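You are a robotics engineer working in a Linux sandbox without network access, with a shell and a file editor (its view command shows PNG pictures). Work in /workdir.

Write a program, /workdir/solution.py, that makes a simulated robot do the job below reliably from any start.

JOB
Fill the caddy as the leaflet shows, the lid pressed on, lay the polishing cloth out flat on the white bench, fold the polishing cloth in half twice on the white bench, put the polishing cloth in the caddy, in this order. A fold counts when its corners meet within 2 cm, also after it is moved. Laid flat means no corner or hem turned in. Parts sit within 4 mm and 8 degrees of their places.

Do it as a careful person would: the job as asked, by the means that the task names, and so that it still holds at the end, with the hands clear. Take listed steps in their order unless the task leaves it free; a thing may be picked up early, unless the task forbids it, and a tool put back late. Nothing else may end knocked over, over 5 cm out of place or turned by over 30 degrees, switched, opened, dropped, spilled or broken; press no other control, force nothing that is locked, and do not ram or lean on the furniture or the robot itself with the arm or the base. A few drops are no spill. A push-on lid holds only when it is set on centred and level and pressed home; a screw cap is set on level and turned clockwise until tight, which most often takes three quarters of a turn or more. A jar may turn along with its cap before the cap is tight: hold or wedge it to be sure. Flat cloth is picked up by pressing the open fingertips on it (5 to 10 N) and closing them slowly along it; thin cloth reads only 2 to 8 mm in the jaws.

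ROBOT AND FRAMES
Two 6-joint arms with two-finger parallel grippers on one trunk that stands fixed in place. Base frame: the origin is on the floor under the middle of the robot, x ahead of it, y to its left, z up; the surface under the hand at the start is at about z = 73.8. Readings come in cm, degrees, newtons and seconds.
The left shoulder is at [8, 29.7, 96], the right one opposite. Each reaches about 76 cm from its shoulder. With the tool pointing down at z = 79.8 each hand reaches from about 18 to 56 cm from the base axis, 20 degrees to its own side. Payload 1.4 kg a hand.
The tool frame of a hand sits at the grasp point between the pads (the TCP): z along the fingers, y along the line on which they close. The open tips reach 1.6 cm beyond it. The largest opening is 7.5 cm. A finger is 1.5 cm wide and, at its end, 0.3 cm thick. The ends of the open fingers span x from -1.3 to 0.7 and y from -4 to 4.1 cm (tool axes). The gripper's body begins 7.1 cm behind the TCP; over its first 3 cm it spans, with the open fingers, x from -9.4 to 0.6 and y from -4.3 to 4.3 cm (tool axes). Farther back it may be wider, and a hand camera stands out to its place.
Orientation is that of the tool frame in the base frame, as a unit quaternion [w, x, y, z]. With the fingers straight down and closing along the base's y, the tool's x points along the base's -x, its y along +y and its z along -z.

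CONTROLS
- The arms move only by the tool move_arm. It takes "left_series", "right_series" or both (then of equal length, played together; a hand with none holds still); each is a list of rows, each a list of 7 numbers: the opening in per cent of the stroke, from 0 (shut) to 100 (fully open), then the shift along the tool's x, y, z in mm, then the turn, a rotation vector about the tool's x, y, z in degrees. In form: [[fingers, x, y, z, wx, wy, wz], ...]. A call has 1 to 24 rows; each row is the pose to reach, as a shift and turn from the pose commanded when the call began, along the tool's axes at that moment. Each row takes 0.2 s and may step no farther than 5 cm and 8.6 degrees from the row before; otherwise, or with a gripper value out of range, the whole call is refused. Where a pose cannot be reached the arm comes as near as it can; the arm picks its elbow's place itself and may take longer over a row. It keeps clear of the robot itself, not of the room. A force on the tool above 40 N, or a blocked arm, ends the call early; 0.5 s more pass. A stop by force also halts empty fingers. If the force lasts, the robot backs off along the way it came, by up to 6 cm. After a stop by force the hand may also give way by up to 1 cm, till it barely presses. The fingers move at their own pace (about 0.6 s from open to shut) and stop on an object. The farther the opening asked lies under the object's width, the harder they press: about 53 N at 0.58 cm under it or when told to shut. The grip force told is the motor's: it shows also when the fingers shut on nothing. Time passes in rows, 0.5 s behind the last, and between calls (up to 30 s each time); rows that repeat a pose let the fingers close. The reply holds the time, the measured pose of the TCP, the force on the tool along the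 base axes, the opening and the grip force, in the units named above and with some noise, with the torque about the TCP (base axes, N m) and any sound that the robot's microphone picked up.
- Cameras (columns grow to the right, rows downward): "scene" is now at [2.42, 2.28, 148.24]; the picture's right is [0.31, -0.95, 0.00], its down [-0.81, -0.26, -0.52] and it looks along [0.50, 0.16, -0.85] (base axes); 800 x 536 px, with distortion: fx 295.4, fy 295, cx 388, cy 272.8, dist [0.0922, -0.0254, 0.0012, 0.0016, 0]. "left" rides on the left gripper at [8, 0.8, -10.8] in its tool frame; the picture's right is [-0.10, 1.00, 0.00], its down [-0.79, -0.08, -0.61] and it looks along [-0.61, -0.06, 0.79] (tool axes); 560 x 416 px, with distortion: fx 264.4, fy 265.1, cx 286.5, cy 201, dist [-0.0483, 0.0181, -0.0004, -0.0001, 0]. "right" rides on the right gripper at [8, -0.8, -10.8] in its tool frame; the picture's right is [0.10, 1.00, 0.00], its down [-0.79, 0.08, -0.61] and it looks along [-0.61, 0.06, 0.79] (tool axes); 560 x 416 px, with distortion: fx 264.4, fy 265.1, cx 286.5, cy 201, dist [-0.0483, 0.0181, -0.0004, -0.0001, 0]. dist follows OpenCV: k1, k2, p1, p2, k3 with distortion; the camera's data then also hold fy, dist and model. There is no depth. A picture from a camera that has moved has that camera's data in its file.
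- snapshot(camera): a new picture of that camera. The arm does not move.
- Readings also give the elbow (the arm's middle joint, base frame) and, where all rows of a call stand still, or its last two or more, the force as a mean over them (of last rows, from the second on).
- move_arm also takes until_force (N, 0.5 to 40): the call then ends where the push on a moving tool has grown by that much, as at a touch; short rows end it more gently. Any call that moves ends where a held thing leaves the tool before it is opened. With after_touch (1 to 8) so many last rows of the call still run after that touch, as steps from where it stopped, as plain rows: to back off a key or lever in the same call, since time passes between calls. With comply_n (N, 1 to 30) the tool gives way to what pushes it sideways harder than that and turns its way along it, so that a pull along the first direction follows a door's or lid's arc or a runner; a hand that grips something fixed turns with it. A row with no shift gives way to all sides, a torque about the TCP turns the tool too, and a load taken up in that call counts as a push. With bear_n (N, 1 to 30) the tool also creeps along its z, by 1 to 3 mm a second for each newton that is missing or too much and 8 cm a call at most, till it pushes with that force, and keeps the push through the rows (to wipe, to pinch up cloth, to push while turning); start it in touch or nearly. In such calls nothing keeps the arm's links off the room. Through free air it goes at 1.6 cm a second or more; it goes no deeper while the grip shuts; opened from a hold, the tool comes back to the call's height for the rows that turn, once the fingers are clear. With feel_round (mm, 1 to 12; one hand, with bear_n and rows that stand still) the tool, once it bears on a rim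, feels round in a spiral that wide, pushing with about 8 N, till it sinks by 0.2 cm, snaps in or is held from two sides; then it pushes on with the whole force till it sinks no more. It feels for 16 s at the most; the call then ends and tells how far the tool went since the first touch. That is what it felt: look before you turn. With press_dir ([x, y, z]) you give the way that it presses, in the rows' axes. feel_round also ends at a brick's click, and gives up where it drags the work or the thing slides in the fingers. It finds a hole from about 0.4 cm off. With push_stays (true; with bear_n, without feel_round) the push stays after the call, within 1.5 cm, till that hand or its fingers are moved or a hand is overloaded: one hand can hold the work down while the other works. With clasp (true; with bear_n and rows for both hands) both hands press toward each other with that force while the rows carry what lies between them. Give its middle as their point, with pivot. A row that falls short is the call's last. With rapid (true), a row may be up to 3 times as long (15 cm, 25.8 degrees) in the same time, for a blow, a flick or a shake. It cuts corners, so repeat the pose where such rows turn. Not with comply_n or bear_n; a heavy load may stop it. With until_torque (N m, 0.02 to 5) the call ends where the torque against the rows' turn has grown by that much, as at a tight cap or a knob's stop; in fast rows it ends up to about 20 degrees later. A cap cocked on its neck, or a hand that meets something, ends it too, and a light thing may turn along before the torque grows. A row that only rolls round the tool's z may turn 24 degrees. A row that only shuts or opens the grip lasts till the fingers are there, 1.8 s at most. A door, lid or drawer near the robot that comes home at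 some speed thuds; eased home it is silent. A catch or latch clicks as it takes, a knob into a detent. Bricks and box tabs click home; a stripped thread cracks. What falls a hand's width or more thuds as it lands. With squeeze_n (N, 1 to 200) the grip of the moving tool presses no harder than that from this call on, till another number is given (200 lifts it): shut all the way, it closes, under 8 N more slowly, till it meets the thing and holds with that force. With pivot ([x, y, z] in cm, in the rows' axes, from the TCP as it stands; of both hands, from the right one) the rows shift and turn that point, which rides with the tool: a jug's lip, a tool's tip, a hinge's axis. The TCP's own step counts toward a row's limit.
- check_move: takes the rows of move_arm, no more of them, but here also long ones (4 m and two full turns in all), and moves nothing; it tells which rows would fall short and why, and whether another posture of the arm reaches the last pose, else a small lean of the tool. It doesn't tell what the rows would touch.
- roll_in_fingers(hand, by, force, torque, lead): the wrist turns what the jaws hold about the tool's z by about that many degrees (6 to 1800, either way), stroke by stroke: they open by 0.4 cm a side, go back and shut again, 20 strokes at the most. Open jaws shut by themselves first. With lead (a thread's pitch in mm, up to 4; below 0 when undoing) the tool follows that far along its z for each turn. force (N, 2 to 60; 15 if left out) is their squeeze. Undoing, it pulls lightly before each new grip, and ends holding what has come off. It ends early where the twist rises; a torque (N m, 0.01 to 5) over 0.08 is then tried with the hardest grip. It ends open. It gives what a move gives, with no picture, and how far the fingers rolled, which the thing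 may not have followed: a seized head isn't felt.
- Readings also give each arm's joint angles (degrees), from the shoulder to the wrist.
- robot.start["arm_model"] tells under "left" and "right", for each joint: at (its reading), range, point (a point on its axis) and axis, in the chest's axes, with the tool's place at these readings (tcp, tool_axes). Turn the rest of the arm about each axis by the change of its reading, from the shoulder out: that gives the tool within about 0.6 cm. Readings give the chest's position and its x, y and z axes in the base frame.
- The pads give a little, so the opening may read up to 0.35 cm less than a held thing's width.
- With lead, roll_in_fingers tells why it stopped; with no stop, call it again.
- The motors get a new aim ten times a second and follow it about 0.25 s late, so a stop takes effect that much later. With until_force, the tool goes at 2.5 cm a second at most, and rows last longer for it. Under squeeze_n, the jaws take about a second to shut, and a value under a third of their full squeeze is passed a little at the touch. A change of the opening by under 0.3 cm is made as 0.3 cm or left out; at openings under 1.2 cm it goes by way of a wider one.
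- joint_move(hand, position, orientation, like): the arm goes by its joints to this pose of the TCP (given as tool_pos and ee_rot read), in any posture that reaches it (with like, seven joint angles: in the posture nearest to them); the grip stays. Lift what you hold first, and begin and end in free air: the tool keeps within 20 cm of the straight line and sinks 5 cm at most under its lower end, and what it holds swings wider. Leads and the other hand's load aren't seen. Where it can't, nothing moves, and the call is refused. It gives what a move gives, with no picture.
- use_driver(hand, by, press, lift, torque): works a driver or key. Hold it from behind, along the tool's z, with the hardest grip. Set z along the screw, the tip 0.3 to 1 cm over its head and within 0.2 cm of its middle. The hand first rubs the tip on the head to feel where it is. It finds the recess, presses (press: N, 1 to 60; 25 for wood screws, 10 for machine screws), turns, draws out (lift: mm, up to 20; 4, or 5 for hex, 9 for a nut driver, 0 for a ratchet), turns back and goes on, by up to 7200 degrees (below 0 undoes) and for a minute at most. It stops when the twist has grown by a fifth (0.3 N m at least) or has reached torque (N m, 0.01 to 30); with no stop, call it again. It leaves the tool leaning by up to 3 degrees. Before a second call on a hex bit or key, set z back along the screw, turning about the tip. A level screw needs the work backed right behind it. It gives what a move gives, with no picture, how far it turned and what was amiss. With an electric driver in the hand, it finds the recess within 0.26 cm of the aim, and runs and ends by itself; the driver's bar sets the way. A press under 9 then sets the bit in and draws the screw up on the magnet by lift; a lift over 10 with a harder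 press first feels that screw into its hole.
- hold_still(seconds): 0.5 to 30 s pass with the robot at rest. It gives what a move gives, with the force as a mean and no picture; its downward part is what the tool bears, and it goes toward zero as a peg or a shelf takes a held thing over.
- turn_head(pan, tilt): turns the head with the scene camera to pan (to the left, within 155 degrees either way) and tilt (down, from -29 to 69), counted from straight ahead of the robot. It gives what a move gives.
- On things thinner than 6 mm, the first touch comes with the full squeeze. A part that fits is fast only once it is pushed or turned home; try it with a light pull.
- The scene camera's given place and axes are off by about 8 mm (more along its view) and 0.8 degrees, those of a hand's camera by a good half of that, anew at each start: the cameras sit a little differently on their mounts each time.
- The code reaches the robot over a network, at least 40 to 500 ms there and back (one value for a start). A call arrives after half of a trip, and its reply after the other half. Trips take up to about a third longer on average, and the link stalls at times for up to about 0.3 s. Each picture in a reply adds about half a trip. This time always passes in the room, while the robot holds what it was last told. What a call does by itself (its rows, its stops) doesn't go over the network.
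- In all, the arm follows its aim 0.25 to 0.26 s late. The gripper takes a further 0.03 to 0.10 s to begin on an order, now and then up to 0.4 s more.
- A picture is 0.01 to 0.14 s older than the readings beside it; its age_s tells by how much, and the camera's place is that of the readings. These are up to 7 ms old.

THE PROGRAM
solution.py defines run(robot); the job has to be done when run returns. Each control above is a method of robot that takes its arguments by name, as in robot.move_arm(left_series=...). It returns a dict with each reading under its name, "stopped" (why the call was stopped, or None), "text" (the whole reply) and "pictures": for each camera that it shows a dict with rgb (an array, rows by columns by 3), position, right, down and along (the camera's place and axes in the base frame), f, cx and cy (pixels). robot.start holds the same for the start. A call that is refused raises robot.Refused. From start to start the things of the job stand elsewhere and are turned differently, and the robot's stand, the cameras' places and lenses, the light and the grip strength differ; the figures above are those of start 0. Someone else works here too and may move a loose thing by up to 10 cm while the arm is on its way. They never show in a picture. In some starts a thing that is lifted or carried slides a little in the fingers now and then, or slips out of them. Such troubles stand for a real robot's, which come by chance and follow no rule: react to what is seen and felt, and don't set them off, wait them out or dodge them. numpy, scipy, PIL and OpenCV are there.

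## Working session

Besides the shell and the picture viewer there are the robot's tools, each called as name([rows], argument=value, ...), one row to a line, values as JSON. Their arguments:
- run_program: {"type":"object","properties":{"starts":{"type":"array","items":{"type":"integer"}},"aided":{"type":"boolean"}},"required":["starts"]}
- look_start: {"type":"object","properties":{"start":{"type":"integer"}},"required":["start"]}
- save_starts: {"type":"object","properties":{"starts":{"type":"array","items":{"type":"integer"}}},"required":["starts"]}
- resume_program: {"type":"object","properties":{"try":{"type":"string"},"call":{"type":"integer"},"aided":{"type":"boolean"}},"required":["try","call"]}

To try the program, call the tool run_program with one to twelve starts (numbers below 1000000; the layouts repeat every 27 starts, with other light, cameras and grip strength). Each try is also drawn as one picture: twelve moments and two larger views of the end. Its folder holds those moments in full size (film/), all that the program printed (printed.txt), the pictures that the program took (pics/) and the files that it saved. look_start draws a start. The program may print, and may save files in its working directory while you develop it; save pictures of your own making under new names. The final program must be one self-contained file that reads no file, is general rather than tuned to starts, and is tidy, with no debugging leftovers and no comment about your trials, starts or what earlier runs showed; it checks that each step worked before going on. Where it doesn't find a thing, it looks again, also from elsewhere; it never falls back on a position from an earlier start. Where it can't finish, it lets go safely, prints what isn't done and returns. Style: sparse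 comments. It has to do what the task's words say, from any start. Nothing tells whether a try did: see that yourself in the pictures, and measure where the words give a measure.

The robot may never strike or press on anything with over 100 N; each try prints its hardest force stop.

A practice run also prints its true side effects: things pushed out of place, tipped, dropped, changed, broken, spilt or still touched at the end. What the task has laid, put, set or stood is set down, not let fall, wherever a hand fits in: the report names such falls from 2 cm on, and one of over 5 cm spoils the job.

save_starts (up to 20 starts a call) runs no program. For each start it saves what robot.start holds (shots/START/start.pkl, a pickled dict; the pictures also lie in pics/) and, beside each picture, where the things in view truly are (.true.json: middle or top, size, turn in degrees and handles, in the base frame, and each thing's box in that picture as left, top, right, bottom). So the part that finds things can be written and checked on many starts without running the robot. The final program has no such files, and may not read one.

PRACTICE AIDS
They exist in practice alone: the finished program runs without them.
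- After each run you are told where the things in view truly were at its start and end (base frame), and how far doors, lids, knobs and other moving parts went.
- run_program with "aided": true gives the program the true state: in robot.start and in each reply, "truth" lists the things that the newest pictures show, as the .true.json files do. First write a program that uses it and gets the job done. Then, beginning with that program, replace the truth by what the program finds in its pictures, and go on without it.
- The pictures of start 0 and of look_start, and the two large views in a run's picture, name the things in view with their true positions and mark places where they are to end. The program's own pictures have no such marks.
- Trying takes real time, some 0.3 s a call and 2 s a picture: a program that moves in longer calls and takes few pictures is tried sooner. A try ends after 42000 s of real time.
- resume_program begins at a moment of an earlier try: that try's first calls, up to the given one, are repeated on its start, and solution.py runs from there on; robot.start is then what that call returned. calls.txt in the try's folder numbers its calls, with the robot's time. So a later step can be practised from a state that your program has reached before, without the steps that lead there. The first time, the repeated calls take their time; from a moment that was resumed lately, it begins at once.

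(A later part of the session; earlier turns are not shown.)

```bash
cd /workdir/dev && wc -l kin.py view.py shapes.py body.py world.py find.py rig.py parts.py outline.py hands.py cloth.py job.py opt.py cdbg.py debug.py && cat cloth.py
```

```text
   161 kin.py
    64 view.py
   256 shapes.py
   181 body.py
   182 world.py
   175 find.py
   254 rig.py
   482 parts.py
   179 outline.py
   175 hands.py
   529 cloth.py
    26 job.py
     2 opt.py
    63 cdbg.py
    69 debug.py
  2798 total


# ---------------------------------------------------------------- laying out and folding

HANG = {1: 46.0, 2: 37.0}
FOLDED = CLOTH_SIDE / 2
Grip = namedtuple("Grip", "aside bite bank force half lift thick short low width")
TIP = Grip(aside=1.0, bite=2.9, bank=0, force=5, half=1.1, lift=0.6, thick=9, short=1.5, low=1.4, width=None)
SINGLE = Grip(aside=3.0, bite=3.2, bank=4, force=6.5, half=1.5, lift=0.5, thick=0.55, short=1.5, low=1.9, width=None)
DOUBLE = Grip(aside=2.3, bite=3.3, bank=6, force=7, half=1.8, lift=0.9, thick=0.7, short=1.6, low=2.2, width=FOLDED)
FOURFOLD = Grip(aside=4.0, bite=3.9, bank=8, force=8, half=1.9, lift=1.0, thick=1.0, short=1.8, low=2.0, width=FOLDED)
MARGIN = 1.1
RELAID = 8.0
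ARC = ((16, 8, 0), (10.5, 7.7, 0), (5.5, 5, 0.6), (1.8, 1.7, 1), (0, 0, 1))
OVER_RIM = ((24, 20, 0), (22, 15, 0), (12, 10.5, 0.3)) + ARC[2:]


def inward_turn(corners):
    """On which side of two held corners the cloth lay, seen from behind the hands: ahead (0) or behind (180)."""
    return 0 if left_of(corners["left"].along) @ corners["left"].inward > 0 else 180


class Folder(Pincher):
    def __init__(self, robot):
        super().__init__(robot)
        self.stance, self.released, self.sides, self.stale = {}, [], [], 0
        self.creased = np.zeros(3)

    # Seeing

    def see_cloth(self):
        """The cloth's outline on the bench, from the head."""
        zone = self.bench @ pose(p=[-12, 0, 0.1])
        self.park(watch=plane_grid(zone @ pose(p=[0, 16, 0]), (22, 30), 4).reshape(-1, 3))
        pan, tilt = self.state["head pan, tilt"]
        for turn in (0, 15, -15):
            if turn:
                self.read(self.robot.turn_head(pan=pan + turn, tilt=tilt))
            view = self.look()
            for name in ("caddy", "stand"):
                if name not in self.world.on or self.observe(view, name, 0.6) < 0.35:
                    self.track(view, name)
            bare = ~view.hull(apply(inv(view.T) @ self.world.place("caddy"), SHAPES["caddy"].corners), 2)
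            outline = Outline(view, zone, (27, 49), bare)
            if outline.area > 30:
                self.heap, self.site = heap_points(view, self.bench, bare), self.find_site()
                dbg("cloth", self, outline, self.sides)
                return outline
        raise Trouble("the cloth wasn't found")

    def close_look(self, hand, point):
        view = self.look(hand)
        for name in ("caddy", "stand"):
            if name in self.world.on and self.in_sight(view, name) > 0.7:
                self.observe(view, name, 0.65)
        outline = Outline(view, pose(self.bench[:3, :3], self.grounded(point) + UP * 0.15), (20, 20), ~self.cover(view, "bench"))
        dbg("close", self, view, outline)
        return outline

    def grounded(self, point):
        return np.r_[point[:2], self.world.level]

    def crowding(self, points):
        """How badly cloth at these points would lie."""
        inside = apply(inv(self.bench), points)[:, 0].min() + BENCH_HALF[0]
        return (max(0, 4.5 - self.distance(points + UP, ["cloth"]).min()) / 1.5) ** 2 + max(0, 2.5 - inside) ** 2

    def find_site(self):
        """Where to lay the cloth so that each hand reaches two corners; x is the way from the robot."""
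        def cost(T):
            total = self.crowding(apply(T, square)) + (heading(T[:3, 0]) / 70) ** 2
            for hand in HANDS:
                corners = apply(T, np.array([[-1, SIDE[hand], 0], [1, SIDE[hand], 0]]) * 13.5)
                far = norm((corners - arm_root(hand)) * LEVEL)
                wall = BENCH_HALF[1] - apply(inv(self.bench), corners)[:, 1]
                total += (np.maximum([(far - 50) / 9, (far - 66) / 1.5, (28 - far) / 4, (16 - wall) / 5], 0) ** 2).sum()
            return total

        square = plane_grid(pose(), [CLOTH_SIDE / 2] * 2, CLOTH_SIDE / 10).reshape(-1, 3)
        spots = plane_grid(pose(p=[-13, 19, 0]), (6, 12), 1.5).reshape(-1, 3)
        return min((self.bench @ pose(rot_z(turn), spot) for spot in spots for turn in range(-30, 111, 10)), key=cost)

    # Laying out

    def take(self, stances, find, inward, grip):
        """Pinches the cloth where a close look shows it to be. Gives the stances used."""
        hands, used, deeper = list(stances), {}, 0.0
        for hand in hands:
            self.hover(hand, stances[hand], grip.bite + MARGIN)
        for _ in range(3):
            for hand in hands:
                used[hand] = find(hand, self.close_look(hand, stances[hand][:3]))
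                if used[hand] is None:
                    raise Slip("the cloth wasn't where it had been seen")
            self.pinch({hand: moved(used[hand], inward * deeper) for hand in hands}, inward, grip)
            if not all(map(self.has_cloth, hands)):
                grip = grip._replace(force=grip.force + 2, half=0.7 * grip.half, lift=0.5 * grip.lift)
                deeper += 0.6
            hands = [hand for hand in hands if not self.has_cloth(hand) or self.gap(hand) > grip.thick]
            for hand in hands:
                self.carry({hand: [moved(used[hand], UP * 0.8)]}, 1.0)
                self.jaws(hand, grip.bite + MARGIN)
                self.carry({hand: [drawn_back(used[hand])]})
            for hand in HANDS:
                self.sync(hand)
            if not hands:
                return used
        raise Slip("the cloth wasn't gripped")

    def take_tip(self, hand, stance, tip):
        def find(_, outline):
            point = outline.tip(tip.point, tip.inward)
            if point is not None:
                return moved(stance, (point - tip.point) * LEVEL)
            return stance if outline.share(stance[:3] + BALL)[1] > 0.3 else None

        stance = np.r_[stance[:5], SINGLE.bank * left_of(toward(stance[3])) @ tip.inward]
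        self.take({hand: stance}, find, tip.inward, TIP)

    def take_hem(self, ways, corners, grip):
        def find(hand, outline):
            found = outline.corner(corners[hand], grip.width)
            dbg("corner", self, outline, corners[hand], found)
            return found and gone_along(ways[hand][0], corners[hand], found)

        return self.take({hand: way[0] for hand, way in ways.items()}, find, next(iter(corners.values())).inward, grip)

    def tip_stances(self, tips):
        """For pinching tips of the cloth. Two hands close across the line between them."""
        between, stances = np.mean([tip.point for tip in tips.values()], 0), {}
        for hand, tip in tips.items():
            along = unit(between - tip.point) if len(tips) == 2 else tip.inward
            bite = tip.inward * 0.8 + along * 0.9 if tip.square > 0.3 and len(tips) == 2 else tip.inward * 1.7
            stances[hand] = stance_at(self.grounded(tip.point + bite), heading(along))
        return stances

    def hem_stance(self, corner, grip=SINGLE):
        """For pinching across a hem; banked, so that the outer finger gets under it."""
        point = self.grounded(corner.at(grip.aside, (grip.bite - MARGIN) / 2))
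        return stance_at(point, heading(corner.along), bank=grip.bank * left_of(corner.along) @ corner.inward)

    def lift_ways(self, starts, middle):
        """Ways from these stances up to over the site, and down again there."""
        between = np.mean([start[:3] for start in starts.values()], 0)
        turn = wrap(heading(self.site[:3, 1]) - heading(starts["left"][:3] - between)) if len(starts) == 2 else 0.0
        stages = ((between, 0, 0), (0.5 * (between + middle), 20, 0.3),
                  (self.site[:3, 3], HANG[len(starts)], 1), (self.site[:3, 3], 1, 1))
        return {hand: [stance_at(self.grounded(at) + UP * height + rot_z(share * turn) @ (start[:3] - between), start[3] + share * turn)
                       for at, height, share in stages] for hand, start in starts.items()}

    def hem_ways(self, outline, corners):
        """For lifting the cloth by a hem, clear of any corner that is turned in."""
        starts = {hand: self.hem_stance(corner, SINGLE._replace(aside=max(SINGLE.aside, 1.4 * outline.lack(corner) + 2.2)))
                  for hand, corner in corners.items()}
        return self.choose(self.lift_ways(starts, outline.points.mean(0)), 24, flip=0.5)

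    def best_hold(self, outline, luck):
        """What to lift the cloth by: best of all a straight, smooth hem, else tips."""
        tips = [tip for tip in outline.vertices() if apply(inv(self.bench), tip.point + tip.inward * 1.9)[0] > 0.5 - BENCH_HALF[0]]
        worth, middle = {}, outline.points.mean(0)
        for tip in tips:
            before = [square for point, square in self.released if norm((point - tip.point) * LEVEL) < 7]
            tip.square = max([tip.square] + [0.6 * square for square in before])
            worth[tip] = min(tip.square, 0.6) - (0.3 + 0.4 * self.stale) * bool(before) + luck()
        holds = [(worth[tip] - 0.6, {hand: tip}) for tip in tips for hand in HANDS]
        for a, b in itertools.permutations(tips, 2):
            span, bulge = norm(a.point - b.point) / CLOTH_SIDE, outline.bulge(a, b)
            hem = min(span, 1) * (0.5 + min(max(a.square, b.square), 0.6)) / (1 + (bulge / 1.5) ** 2)
            if span > 0.4:
                holds.append((worth[a] + worth[b] + (hem if span < 1.07 else -1.0), {"left": a, "right": b}))
        hems = outline.hems() if outline.area > 0.7 * CLOTH_SIDE ** 2 else []
        for a, b in hems:
            lacks = outline.lack(a), outline.lack(b)
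            if 0.92 < norm(a.point - b.point) / CLOTH_SIDE < 1.07 and outline.stray(a, b) < 1.0 and max(lacks) < 3.6:
                value = 4.2 - outline.ruffle(a, b) / min(outline.ruffle(*ends) for ends in hems) - 0.12 * sum(lacks) + luck()
                holds += [(value, dict(zip(HANDS, ends))) for ends in ((a, b), (b, a))]
        best = (-np.inf, None, None)
        for value, hold in sorted(holds, key=lambda entry: -entry[0]):
            if value > best[0]:
                if isinstance(hold.get("left"), Corner):
                    cost, ways = self.hem_ways(outline, hold)
                else:
                    cost, ways = self.choose(self.lift_ways(self.tip_stances(hold), middle), 80, flip=0.5)
                dbg("hold", self, value, cost, hold)
                if value - 0.25 * cost > best[0]:
                    best = (value - 0.25 * cost, hold, ways)
        if best[1] is None:
            raise Trouble("no hand reaches the cloth")
        return best[1:]

    def span(self):
        return norm(self.stance["left"][:3] - self.stance["right"][:3])

    def stretch(self):
        """Moves the hands apart till the cloth holds them back."""
        def spans():
            return self.span(), norm(self.tips("left") - self.tips("right"))

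        def widen(by):
            self.carry({hand: [moved(self.stance[hand], self.site[:3, 1] * SIDE[hand] * by / 2)] for hand in HANDS})

        asked, got = spans()
        while asked - got < 1.7 and got < 41 and all(map(self.has_cloth, HANDS)):
            widen(1.6)
            asked, got = spans()
        dbg("stretch", self, asked, got)
        widen(got + 0.7 - asked)

    def plan_trail(self, turns, runs, half, grip, ending):
        """The best way to lower the hanging cloth while drawing it along, so that it trails out flat.

        Gives the ways, which go on as the ending says, and the corner that will lie behind each hand."""
        hands = [hand for hand in HANDS if self.has_cloth(hand)]
        across, trials = self.site[:3, 1], []
        drop = HANG[len(hands)] - 10
        for turn, aside, run, drag in itertools.product(turns, (0, 3, -3, 6, -6), runs, (12, 8, 4)):
            way = rot_z(turn) @ self.site[:3, 0]
            middle = self.site[:3, 3] + way * run + across * aside
            strip = plane_grid(pose(rot_z(heading(way)), middle), half, 1)
            cost = self.crowding(strip.reshape(-1, 3)) + max(0, 2 - self.distance(strip[0] - way * drag + UP, ["cloth"]).min())
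            cost += (aside / 4) ** 2 + (3 * run / np.ptp(runs)) ** 2 - 2 * abs(way @ across) - drag / 2
            trials.append((cost, way, middle - way * half[0], drag))
        best = (np.inf,)
        for cost, way, hem, drag in sorted(trials, key=lambda trial: trial[0]):
            if cost + 3 < best[0]:
                ways, corners = {}, {}
                for hand in hands:
                    out = across * SIDE[hand] * (len(hands) - 1)
                    corners[hand] = Corner(hem + out * half[1], -out, way)
                    azimuth, tilt = self.stance[hand][3:5]
                    azimuth += wrap(heading(way) + 90 - azimuth, 180)
                    ways[hand] = [stance_at(corners[hand].at(grip.aside, x, drop + z), azimuth, tilt) for x, z in ((-drag, 2), (4, -2.7))]
                    ways[hand] += ending(corners[hand], azimuth)
                strain, ways = self.choose(ways, 24 if grip.bank else 80, pinching=False)
                best = min(best, (cost + strain, ways, corners), key=lambda plan: plan[0])
        if np.isinf(best[0]):
            raise Slip("there is no way to lay the cloth")
        dbg("lay", self, *best[:2])
        return best[1:]

    def settle(self, ways):
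        """Goes to the start of the ways and lets the hanging cloth swing out."""
        self.carry({hand: way[:1] for hand, way in ways.items()}, 1.2, free=True)
        self.read(self.robot.hold_still(seconds=2.5))

    def onto(self, corner, grip, azimuth, course):
        """The way on which a held hem comes down onto a corner, with the fingers pointing ever more toward the cloth."""
        bank = BANK * np.sign(left_of(toward(azimuth)) @ corner.inward * grip.bank)
        return [stance_at(corner.at(grip.aside, grip.short + back, grip.low + z), azimuth, bank=bank * share) for back, z, share in course]

    def lay(self, hands, turns, grip):
        def ending(corner, azimuth):
            return self.onto(Corner(corner.at(0, length), corner.along, -corner.inward), grip, azimuth, ((6, 3.5, 0.7), (0, 0, 1)))

        length = HANG[len(hands)] - 7
        width = self.span() + 2 * grip.aside if len(hands) == 2 else 12.0
        ways, corners = self.plan_trail(turns, range(-6, 9, 3), (length / 2, width / 2), grip, ending)
        self.settle(ways)
        self.carry({hand: way[1:] for hand, way in ways.items()})
        self.creased = corners[hands[0]].inward
        self.let_go(hands, self.creased)
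        return {hand: way[-1, :3] for hand, way in ways.items()}

    def spread(self, outline, luck, turn_over):
        """Lifts the cloth by one or two tips and lays it down again, more open than before."""
        hold, ways = self.best_hold(outline, luck)
        by_hem = isinstance(hold.get("left"), Corner)
        squares = {hand: 0.6 if by_hem else tip.square for hand, tip in hold.items()}
        self.released = [(tip.point, 0.0) for tip in hold.values()]
        if by_hem:
            self.take_hem(ways, hold, SINGLE)
        for hand in [] if by_hem else sorted(hold, key=lambda hand: -squares[hand]):
            self.take_tip(hand, ways[hand][0], hold[hand])
        self.carry({hand: way[1:3] for hand, way in ways.items()})
        if len(hold) == 2:
            self.stretch()
        hands = [hand for hand in hold if self.has_cloth(hand)]
        if not hands:
            raise Slip("the cloth has slipped")
        self.park([hand for hand in hold if hand not in hands])
        if len(hands) == 2 and by_hem:
            ends = self.lay(hands, [inward_turn(hold) + 180 * (not turn_over)], SINGLE)
        else:
            ends = self.lay(hands, range(0, 360, 180 if len(hands) == 2 else 30), TIP)
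        self.released = [(ends[hand], squares[hand]) for hand in hands]

    def skim(self, hand, stance, outward):
        """Opens the jaws on the cloth: one finger pins it, while the other skims outward over it."""
        self.touch(hand, stance, 6)
        self.play({hand: [(self.pushing(hand, self.reach(hand, moved(self.stance[hand], outward * 0.6 * gap))[0], -UP * 6), gap)
                          for gap in np.linspace(self.grip[hand], STROKE, 12)[1:]]})
        self.stance[hand] = moved(stance, outward * 0.6 * STROKE)
        self.carry({hand: [moved(self.stance[hand], UP * 4), drawn_back(stance)]})

    def smooth(self, corner):
        """Looks closely at a corner and strokes it open if need be. Gives whether it lies open."""
        start = stance_at(self.grounded(corner.point + corner.diagonal * 5), heading(corner.diagonal) + 90)
        cost, ways = min((self.choose({hand: [start]}, 28, flip=0.5) for hand in HANDS), key=lambda plan: plan[0])
        dbg("lay", self, cost, ways)
        if not ways:
            return None
        (hand, (start,)), = ways.items()
        start[5] = -3 * np.sign(left_of(toward(start[3])) @ corner.diagonal)
        self.make_way(hand, [start])
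        self.hover(hand, start, 0.5)
        for stroked in (False, True):
            outline = self.close_look(hand, corner.point)
            found = outline.corner(corner)
            dbg("corner", self, outline, corner, found); dbg("lack", self, found and float(outline.lack(found)))
            if not found:
                return None
            if stroked or outline.lack(found) < 0.9:
                return outline.lack(found) < 1.35
            start[:3] = self.grounded(found.point + found.diagonal * np.clip(2 * outline.lack(found) + 1.5, 4.5, STROKE))
            self.skim(hand, start, np.sign(start[5]) * left_of(toward(start[3])))
            self.jaws(hand, 0.5)

    def corners_open(self, outline):
        seen = [(self.smooth(corner), outline.lack(corner) < 1.2) for corner, _ in outline.hems()]
        return all(afar if close is None else close for close, afar in seen)

    # Folding

    def fold_ways(self, ends, mates, grip):
        """For both hands to turn a hem over onto its mates, or without those to lift it. Gives (cost, ways, corners, mates)."""
        corners = dict(zip(HANDS, sorted(ends, key=lambda end: -end.point @ self.site[:3, 1])))
        starts = {hand: self.hem_stance(corner, grip) for hand, corner in corners.items()}
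        ways = self.lift_ways(starts, ends[0].at(norm(ends[0].point - ends[1].point) / 2, FOLDED))
        mates = mates and {hand: min(mates, key=lambda mate: norm(mate.point - corners[hand].point)) for hand in HANDS}
        for hand, start in starts.items():
            onward = self.onto(mates[hand], grip, start[3], ARC) if mates else ways[hand][1:]
            ways[hand] = [start, moved(start, ends[0].inward * 8 + UP * 8)] + onward
        cost, ways = self.choose(ways, 16, flip=0.5)
        return cost + RELAID * (not mates), ways, corners, mates

    def plan_fold(self, hems, sides):
        best = (np.inf,)
        for ends, mates in zip(hems, hems[2:] + hems[:2]):
            if abs(ends[0].inward @ sides[0]) < 0.7 if sides else abs(ends[0].inward @ self.site[:3, 0]) > 0.55:
                for onto in (mates, None):
                    if onto or (best[0] > RELAID and ends[0].inward @ self.site[:3, 0] > 0):
                        best = min(best, self.fold_ways(ends, onto, DOUBLE if sides else SINGLE), key=lambda plan: plan[0])
        return best

    def slide_ways(self, start, goal):
        """For the fingertips to drag the doubled cloth from one pose to another, each pulling its half."""
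        poses, best = [blend(start, goal, k) for k in np.linspace(0, 1, 7)], (np.inf, None)
        for sense in (1, -1):
            ways = {}
            for hand in HANDS:
                spot = np.array([9.0 * sense * SIDE[hand], 0, 0])
                spot[1] = np.clip((apply(goal, spot) - apply(start, spot)) @ poses[3][:3, 1] / 3, -3.5, 3.5)
                ahead = heading(apply(poses[3], spot) - arm_root(hand)) - heading(poses[3][:3, 0])
                ways[hand] = [stance_at(apply(T, spot), wrap(ahead + heading(T[:3, 0]))) for T in poses]
            if (ways["left"][3] - ways["right"][3])[:3] @ self.site[:3, 1] > -3:
                best = min(best, self.choose(ways, 60, pinching=False), key=lambda plan: plan[0])
        return best

    def plan_slide(self, outline, side):
        """Where to drag the doubled cloth so that both hands can take it by one end. Gives (cost, ways, turn)."""
        half = np.array([FOLDED, FOLDED / 2])
        start = pose(rot_z(heading(outline.hem(side)[0].along)), self.grounded(outline.quad().mean(0)))
        strip, trials = plane_grid(pose(), half, FOLDED / 4).reshape(-1, 3), []
        for turn, run, aside, over in itertools.product((0, 15, -15, 30, -30), range(-8, 9, 2), range(-12, 13, 3), (0, 180)):
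            goal = self.site @ pose(rot_z(turn + over), [run, aside, 0])
            if goal[:3, 0] @ start[:3, 0] > -0.3:
                far = max(norm((apply(goal, strip) - arm_root(hand)) * LEVEL).max() for hand in HANDS)
                passed = np.vstack([apply(blend(start, goal, k), strip) for k in (0.4, 0.7)])
                cost = self.crowding(apply(goal, strip)) + 0.3 * self.crowding(passed) + norm((goal - start)[:3, 3]) / 30
                trials.append((cost + (max(0, far - 62) / 6) ** 2 + (wrap(heading(goal[:3, 0]), 180) / 30) ** 2, cost, goal))
        best = (np.inf,)
        for count, (_, cost, goal) in enumerate(sorted(trials, key=lambda trial: trial[0])[:60]):
            if cost + 4 + count / 3 < best[0]:
                strain, ways = self.slide_ways(start, goal)
                if ways:
                    cost += 0.2 * strain + self.plan_fold(hems_of(apply(goal, rectangle([0, 0, 0], half))), [goal[:3, 1]])[0]
                    best = min(best, (cost, ways, goal[:3, :3] @ start[:3, :3].T), key=lambda plan: plan[0])
        return best

    def slide(self, ways):
        for hand, way in ways.items():
            self.hover(hand, way[0], 0.0)
        for hand, way in ways.items():
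            self.touch(hand, way[0], 3)
            way[:, 2] = self.tips(hand)[2] - 0.8
        self.carry(ways, 1.5)
        self.carry({hand: [moved(way[-1], UP * 7)] for hand, way in ways.items()})
        self.play({hand: [(self.order[hand], 3.0)] for hand in HANDS})

    def take_layers(self, ways, corners, grip):
        """Lifts a hem and sees that no layer stays behind."""
        starts = self.take_hem(ways, corners, grip)
        for hand, way in ways.items():
            corners[hand] = Corner(corners[hand].point + (starts[hand] - way[0])[:3], corners[hand].along, corners[hand].inward)
            way += starts[hand] - way[0]
        self.carry({hand: way[1:2] for hand, way in ways.items()}, 1.5, free=True)
        dbg("down", self, corners)
        for hand, corner in corners.items():
            behind = np.array([corner.at(a, b) for a in range(9) for b in (0.5, 1.5, 2.5)])
            if not self.has_cloth(hand) or (grip.width and self.close_look(hand, corner.point).share(behind)[1] > 0.2):
                self.carry({hand: [moved(start, UP * 1.5)] for hand, start in starts.items()}, 1.5)
                self.let_go(list(ways), -corner.inward)
                raise Slip("a layer of the cloth stayed behind")

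    def close_fold(self, ways, mates, grip):
        """Lays the held hem on the corners that it is to meet, as the hands see them."""
        span = self.span()
        for stage in (slice(1, -3), slice(-3, -2), slice(-2, None)):
            for hand, way in ways.items():
                if stage.start < 0:
                    outline = self.close_look(hand, mates[hand].point)
                    found = outline.corner(mates[hand], grip.width)
                    dbg("corner", self, outline, mates[hand], found)
                    mates[hand] = found or mates[hand]
                    way[:, :3] += (mates[hand].at(grip.aside, grip.short) - way[-1, :3]) * LEVEL
            between = ways["left"][:, :3] - ways["right"][:, :3]
            self.carry({hand: np.c_[way[:, :3] + SIDE[hand] * (unit(between) * span - between) / 2, way[:, 3:]][stage]
                        for hand, way in ways.items()}, 1.2 if stage.start < 0 else 1.5, free=True)
        self.carry({hand: [self.stance[hand]] for hand in HANDS}, free=True)
        dbg("down", self, mates)
        self.let_go(HANDS, -mates["left"].inward)
        dbg("down", self, None)

    def fold(self, ways, corners, mates, grip):
        """Turns a hem over onto its mates. Without those, lifts the cloth, trails half of it out and comes back.

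        Gives the side on which the hems meet."""
        def ending(corner, azimuth):
            return self.onto(corner, grip, azimuth, ((19, 8, 0),) + ARC)

        self.take_layers(ways, corners, grip)
        if not mates:
            self.carry({hand: way[2:4] for hand, way in ways.items()})
            half = (8, self.span() / 2 + grip.aside)
            ways, mates = self.plan_trail([inward_turn(corners)], range(-9, 12, 3), half, grip, ending)
            self.settle(ways)
        self.close_fold(ways, mates, grip)
        return -mates["left"].inward

    def fold_next(self, outline, sides):
        cost, *plan = self.plan_fold(outline.hems(), sides)
        dbg("lay", self, cost, plan and plan[0])
        if sides and cost > 6:
            better, *slide = self.plan_slide(outline, sides[0])
            dbg("lay", self, better, slide and slide[0])
            if better + 4 < cost:
                self.slide(slide[0])
                sides[0] = slide[1] @ sides[0]
                return
        if np.isinf(cost):
            raise Blocked("the cloth lies badly for folding")
        sides.append(self.fold(*plan, DOUBLE if sides else SINGLE))

    def stow(self, outline, sides):
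        """Carries the folded cloth by its loose hems and trails it over the rim into the tray."""
        def path(corner, sense):
            caddy, start = self.world.place("caddy"), self.hem_stance(corner, FOURFOLD)
            turn = wrap(heading(caddy[:3, 0] * sense) - heading(corner.inward))
            along, inward = np.array([corner.along, corner.inward]) @ rot_z(turn).T
            place = Corner(apply(caddy, TRAY_MIDDLE) - (along + inward) * CLOTH_SIDE / 4, along, inward)
            lift = [moved(start, corner.inward * ahead + UP * z) for ahead, z in ((0, 0), (6, 7), (8, 22))]
            return lift + self.onto(place, FOURFOLD, start[3] + turn, OVER_RIM)

        best = (np.inf,)
        for hand, (side, other), sense in itertools.product(HANDS, (sides, sides[::-1]), (1, -1)):
            corner = max(outline.hem(side), key=lambda end: end.point @ other)
            cost, ways = self.choose({hand: path(corner, sense)}, 16, flip=0.5)
            best = min(best, (cost, ways, hand, corner, sense), key=lambda plan: plan[0])
        if np.isinf(best[0]):
            raise Blocked("the folded cloth can't be brought to the caddy")
        dbg("lay", self, *best[:2])
        _, ways, hand, corner, sense = best
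        way = ways[hand]
        self.make_way(hand, way)
        self.take_layers(ways, {hand: corner}, FOURFOLD)
        self.carry({hand: way[2:4]}, 1.5, free=True)
        view = self.look(hand)
        if not self.see_seat(view, None) and not self.track(view, "caddy"):
            self.track(self.look(), "caddy")
        dbg("down", self, {hand: corner})
        way[:, :3] = np.array(path(corner, sense))[:, :3]
        self.carry({hand: way[3:]}, 1.2, free=True)
        dbg("down", self, None)
        self.let_go([hand], unit((way[-1] - way[-2])[:3] * LEVEL))
        dbg("down", self, None)

    def put_down(self):
        """After a mishap: lowers what the hands hold of the cloth onto the bench."""
        hands = [hand for hand in HANDS if self.has_cloth(hand)]
        if hands:
            self.carry({hand: [np.r_[self.grounded(self.stance[hand]) + UP * 1.5, self.stance[hand][3:]]] for hand in hands})
            self.let_go(hands, np.zeros(3))

    def lay_flat(self, outline, anew):
        """Lifts and lays the cloth till it lies flat with no corner or hem turned in. Gives its outline."""
        area, dice = 0.0, np.random.default_rng(0)
        for lays in range(20):
            square = outline.flaw([]) < 1 + 0.03 * lays and (lays or not anew)
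            if square:
                flat = self.corners_open(outline)
                outline = self.see_cloth()
                if flat:
                    return outline
            self.stale, area = (self.stale + 1) * (abs(outline.area - area) < 40), outline.area
            try:
                self.spread(outline, lambda: dice.normal(0, 0.03 + 0.06 * self.stale), square)
            except Slip as slip:
                dbg("slip", self, slip)
                self.put_down()
            outline = self.see_cloth()
        raise Trouble("the cloth doesn't lie flat")

    def pack_cloth(self):
        """Takes the cloth on, step by step, from whatever state it is seen in."""
        sides, astray = self.sides, False
        for _ in range(20):
            outline = self.see_cloth()
            while sides and (astray or outline.flaw(sides) > 1):
                sides.pop()
            try:
                if len(sides) == 2:
                    return self.stow(outline, sides)
                self.fold_next(outline if sides else self.lay_flat(outline, astray), sides)
                astray = False
            except Slip as slip:
                dbg("slip", self, slip)
                astray = isinstance(slip, Blocked)
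                self.put_down()
        raise Trouble("the cloth isn't folded")
```

```bash
cd /workdir/dev && cat hands.py job.py opt.py
```

```text
# ---------------------------------------------------------------- pinching and carrying cloth

PINCH_TILTS = (0, 12, -12, 24, 35, -24, 46, -35)
LEAST_GAP = 0.07
BANK = 50


def lowest_tip(R):
    """From the TCP to where the shut fingers would touch the bench."""
    tips = FINGER_OUTLINE[2:5] * [1, 0, 1] @ R.T
    weight = np.exp((tips[:, 2].min() - tips[:, 2]) / 0.25)
    return np.r_[(weight @ tips / weight.sum())[:2], tips[:, 2].min()]


def stance_at(point, azimuth, tilt=0.0, bank=0.0):
    return np.r_[point, azimuth, tilt, bank]


def moved(stance, shift):
    return np.r_[stance[:3] + shift, stance[3:]]


def gone_along(stance, corner, found):
    """The stance, gone along with a corner to where that was found."""
    offset = stance[:3] - corner.point
    return moved(stance, (found.at(offset @ corner.along, offset @ corner.inward) - stance[:3]) * LEVEL)


def drawn_back(stance):
    """From where the hand's camera has the spot in view."""
    return moved(stance, (UP - toward(stance[3]) * np.tan(np.radians(max(stance[4], 0)))) * 5.5)


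def withdrawn(stance, outward):
    return moved(stance, outward * 3.8 + UP * 2.0) * [1, 1, 1, 1, 1, 0.7]


class Pincher(Packer):
    """Works with stances: the fingertips' place, then the tool's azimuth, tilt and bank."""

    def reach(self, hand, stance):
        """Joint readings for a stance, and how far the fingers have to lean outward to get there."""
        ahead = heading(stance[:3] - arm_root(hand))
        axes = rot_z(np.clip(stance[3] - ahead, -118, 118)) @ rot_x(stance[5]) @ tool_axes(0, stance[4])

        def leaning(lean):
            R = rot_z(ahead) @ rot_y(-lean) @ axes
            T = pose(R, stance[:3] - lowest_tip(R))
            q = self.solve(hand, T, False)
            slack = np.minimum(q - JOINT_MIN - [0, 0, 12, 0, 0, 0], JOINT_MAX - q)[1:5].min()
            return q, 0.0 if slack > 2.5 else 0.01 + norm((self.world.tool(hand, q) - T)[:3, 3])

        misses = {}
        for lean in range(0, 100, 8):
            q, misses[lean] = leaning(lean)
            if not misses[lean]:
                for less in (4, 2, 1) if lean else ():
                    nearer, miss = leaning(lean - less)
                    q, lean = (q, lean) if miss else (nearer, lean - less)
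                return q, lean
        lean = min(misses, key=misses.get)
        return leaning(lean)[0], lean if misses[lean] < 0.1 else np.inf

    def tips(self, hand):
        tool = self.tool(hand)
        return tool[:3, 3] + lowest_tip(tool[:3, :3])

    def strain(self, hand, way, pinching):
        """How awkward it is for one arm to pass through these stances, and its joint readings on the way."""
        qs, cost = [], 0.0
        for stance in [*way, withdrawn(way[-1], -np.sign(way[-1, 5]) * left_of(toward(way[-1, 3])))]:
            q, lean = self.reach(hand, stance)
            low = stance[2] < self.world.level + 2.5
            twisted = max(abs(stance[3] - heading(stance[:3] - arm_root(hand))), abs(q[5]) + 2, 100) - 100
            if np.isinf(lean) or (low and twisted > 17) or (pinching and not qs and lean > 3):
                return np.inf, None
            qs.append(q)
            cost += (lean / (35 if low else 200)) ** 2 + (twisted / (25 if low else 60)) ** 2
        room = self.room(hand, qs, 1.5 if way[-1, 5] else 4.0, skip=[OTHER[hand], "cloth"]).min()
        return cost + 6 * max(0, 1 - room) if room > 0.2 else np.inf, qs

    def choose(self, ways, leeway, pinching=True, flip=0.0):
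        """Turns each hand within the leeway, and tilts it, so that its way can be gone. Gives (cost, ways)."""
        found = {}
        for hand, way in ways.items():
            way, found[hand] = np.array(way), []
            roll = way[0, 3] - heading(way[0, :3] - arm_root(hand))
            trials = [(2 * (off / leeway) ** 2 + ((tilt - way[0, 4]) / 45) ** 2 + flip * turn / 180 + 8 * (1 - bank / BANK) ** 1.5,
                       off, turn, tilt, bank)
                      for off in np.linspace(-leeway, leeway, 9 if leeway > 30 else 5) for turn in (0, 180)[:1 + pinching]
                      for tilt in PINCH_TILTS for bank in (BANK, 40, 30, 15)[:4 if way[-1, 5] else 1]]
            for cost, off, turn, tilt, bank in sorted(trials):
                azimuths = way[:, 3] + (wrap(roll + off + turn) - roll if pinching else off)
                trial = np.c_[way[:, :3], azimuths, [tilt] * len(way), np.clip(way[:, 5], -bank, bank) * (-1 if turn else 1)]
                strain, qs = self.strain(hand, trial, pinching)
                if strain < np.inf:
                    found[hand].append((cost + strain, {hand: trial}, [arm_balls(hand, q) for q in qs]))
                if len(found[hand]) >= 16 * len(ways):
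                    break
            if not found[hand]:
                return np.inf, None
        if len(ways) == 1:
            return min(found[hand], key=lambda option: option[0])[:2]
        best = (np.inf, None)
        for a, b in sorted(itertools.product(*found.values()), key=lambda pair: pair[0][0] + pair[1][0]):
            if a[0] + b[0] < best[0]:
                between = min(map(apart, a[2], b[2]))
                cost = a[0] + b[0] + 0.4 * max(0, 4 - between) ** 2
                if between > 1.8 and cost < best[0]:
                    best = (cost, {**a[1], **b[1]})
        return best

    def carry(self, ways, step=2.0, free=False):
        """Takes the hands together through their stances."""
        rows = {hand: [] for hand in ways}
        for goals in zip(*ways.values()):
            changes = np.array([goal - self.stance[hand] for hand, goal in zip(ways, goals)])
            count = int(max(norm(changes[:, :3]).max() / step, np.abs(changes[:, 3:]).max() / 6)) + 1
            for hand, goal in zip(ways, goals):
                between = np.linspace(self.stance[hand], goal, count + 1)[1:]
                rows[hand] += [(self.reach(hand, stance)[0], self.grip[hand]) for stance in between]
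                self.stance[hand] = goal
        for _ in range(3):
            why = self.follow(rows, free)
            if not why or "left the tool" not in why:
                break
            done = np.argmin(sum(norm(np.array([q for q, _ in rows[hand]]) - self.q[hand]) for hand in ways))
            rows = {hand: series[done:] for hand, series in rows.items()}
        return why

    def hover(self, hand, stance, opening):
        self.stance[hand] = drawn_back(stance)
        if self.travel(hand, self.reach(hand, self.stance[hand])[0], opening):
            raise Slip(f"the {hand} hand didn't get to the cloth")

    def touch(self, hand, stance, force):
        """Sets the fingertips down and presses on."""
        self.carry({hand: [moved(stance, UP * 3), moved(stance, UP * 1.4)]}, 1.2, free=True)
        dbg("touch", self, hand, self.tips(hand) - self.stance[hand][:3])
        if norm((self.tips(hand) - stance[:3]) * LEVEL) > 0.2:
            self.carry({hand: [moved(stance, UP * 1.1)]}, free=True)
        self.carry({hand: [stance]}, 0.5)
        for _ in range(3):
            q = self.reach(hand, stance)[0]
            self.play({hand: [(self.pushing(hand, q, -UP * force), self.grip[hand])] * 2})
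            sunk = stance[2] - self.tips(hand)[2]
            if sunk < 0.2:
                break
            stance = moved(stance, -UP * sunk)
        dbg("touch", self, hand, self.tips(hand) - self.stance[hand][:3])

    def pinch(self, stances, inward, grip):
        """Closes the jaws part way on the bench, so that the cloth's edge rides up the outer finger, and shuts them in the air."""
        for hand, stance in stances.items():
            self.touch(hand, stance, grip.force)
        self.play({hand: [(self.order[hand], gap) for gap in np.linspace(self.grip[hand], grip.half, 6)[1:]] for hand in stances}, squeeze_n=7)
        dbg("half", self, stances)
        self.carry({hand: [moved(stance, (UP + inward * 0.75) * grip.lift)] for hand, stance in stances.items()}, 1.0)
        self.play({hand: [(self.order[hand], 0.0)] * 2 for hand in stances})
        self.carry({hand: [moved(stance, UP * 2 + inward * 1.5)] for hand, stance in stances.items()}, 1.0)
        dbg("pinch", self, stances)

    def has_cloth(self, hand):
        return self.grip[hand] == 0 and self.gap(hand) > LEAST_GAP

    def let_go(self, hands, outward):
        """Opens the jaws wide and draws them off the cloth's edge."""
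        self.play({hand: [(self.order[hand], 4.0)] * 2 for hand in hands})
        ends = {hand: withdrawn(self.stance[hand], outward) for hand in hands}
        self.carry({hand: [end, np.r_[moved(end, UP * 5 - outward * 2)[:5], 0]] for hand, end in ends.items()}, 1.0)

    def make_way(self, hand, way):
        self.park([OTHER[hand]], passing=[self.reach(hand, stance)[0] for stance in way])


# ---------------------------------------------------------------- the job

def run(robot):
    rig = Folder(robot)
    undone = list(PARTS) + ["cloth"]
    try:
        rig.find_room()
        for hand in HANDS:
            rig.calibrate(hand)
        for name in PARTS:
            rig.fit(name)
            dbg("stage", rig, name)
            undone.remove(name)
        rig.pack_cloth()
        undone.remove("cloth")
    except (Trouble, robot.Refused) as trouble:
        print(f"Stopped, as {trouble}. Not packed: {', '.join(undone)}.")
        with contextlib.suppress(Trouble, robot.Refused):
            for hand in HANDS:
                rig.unload(hand)
            rig.put_down()
    if "bench" in rig.world.slot:
        rig.park()
    dbg("end", rig)

MAXN = 20; DOWN = 1; LIMIT = 7000
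```

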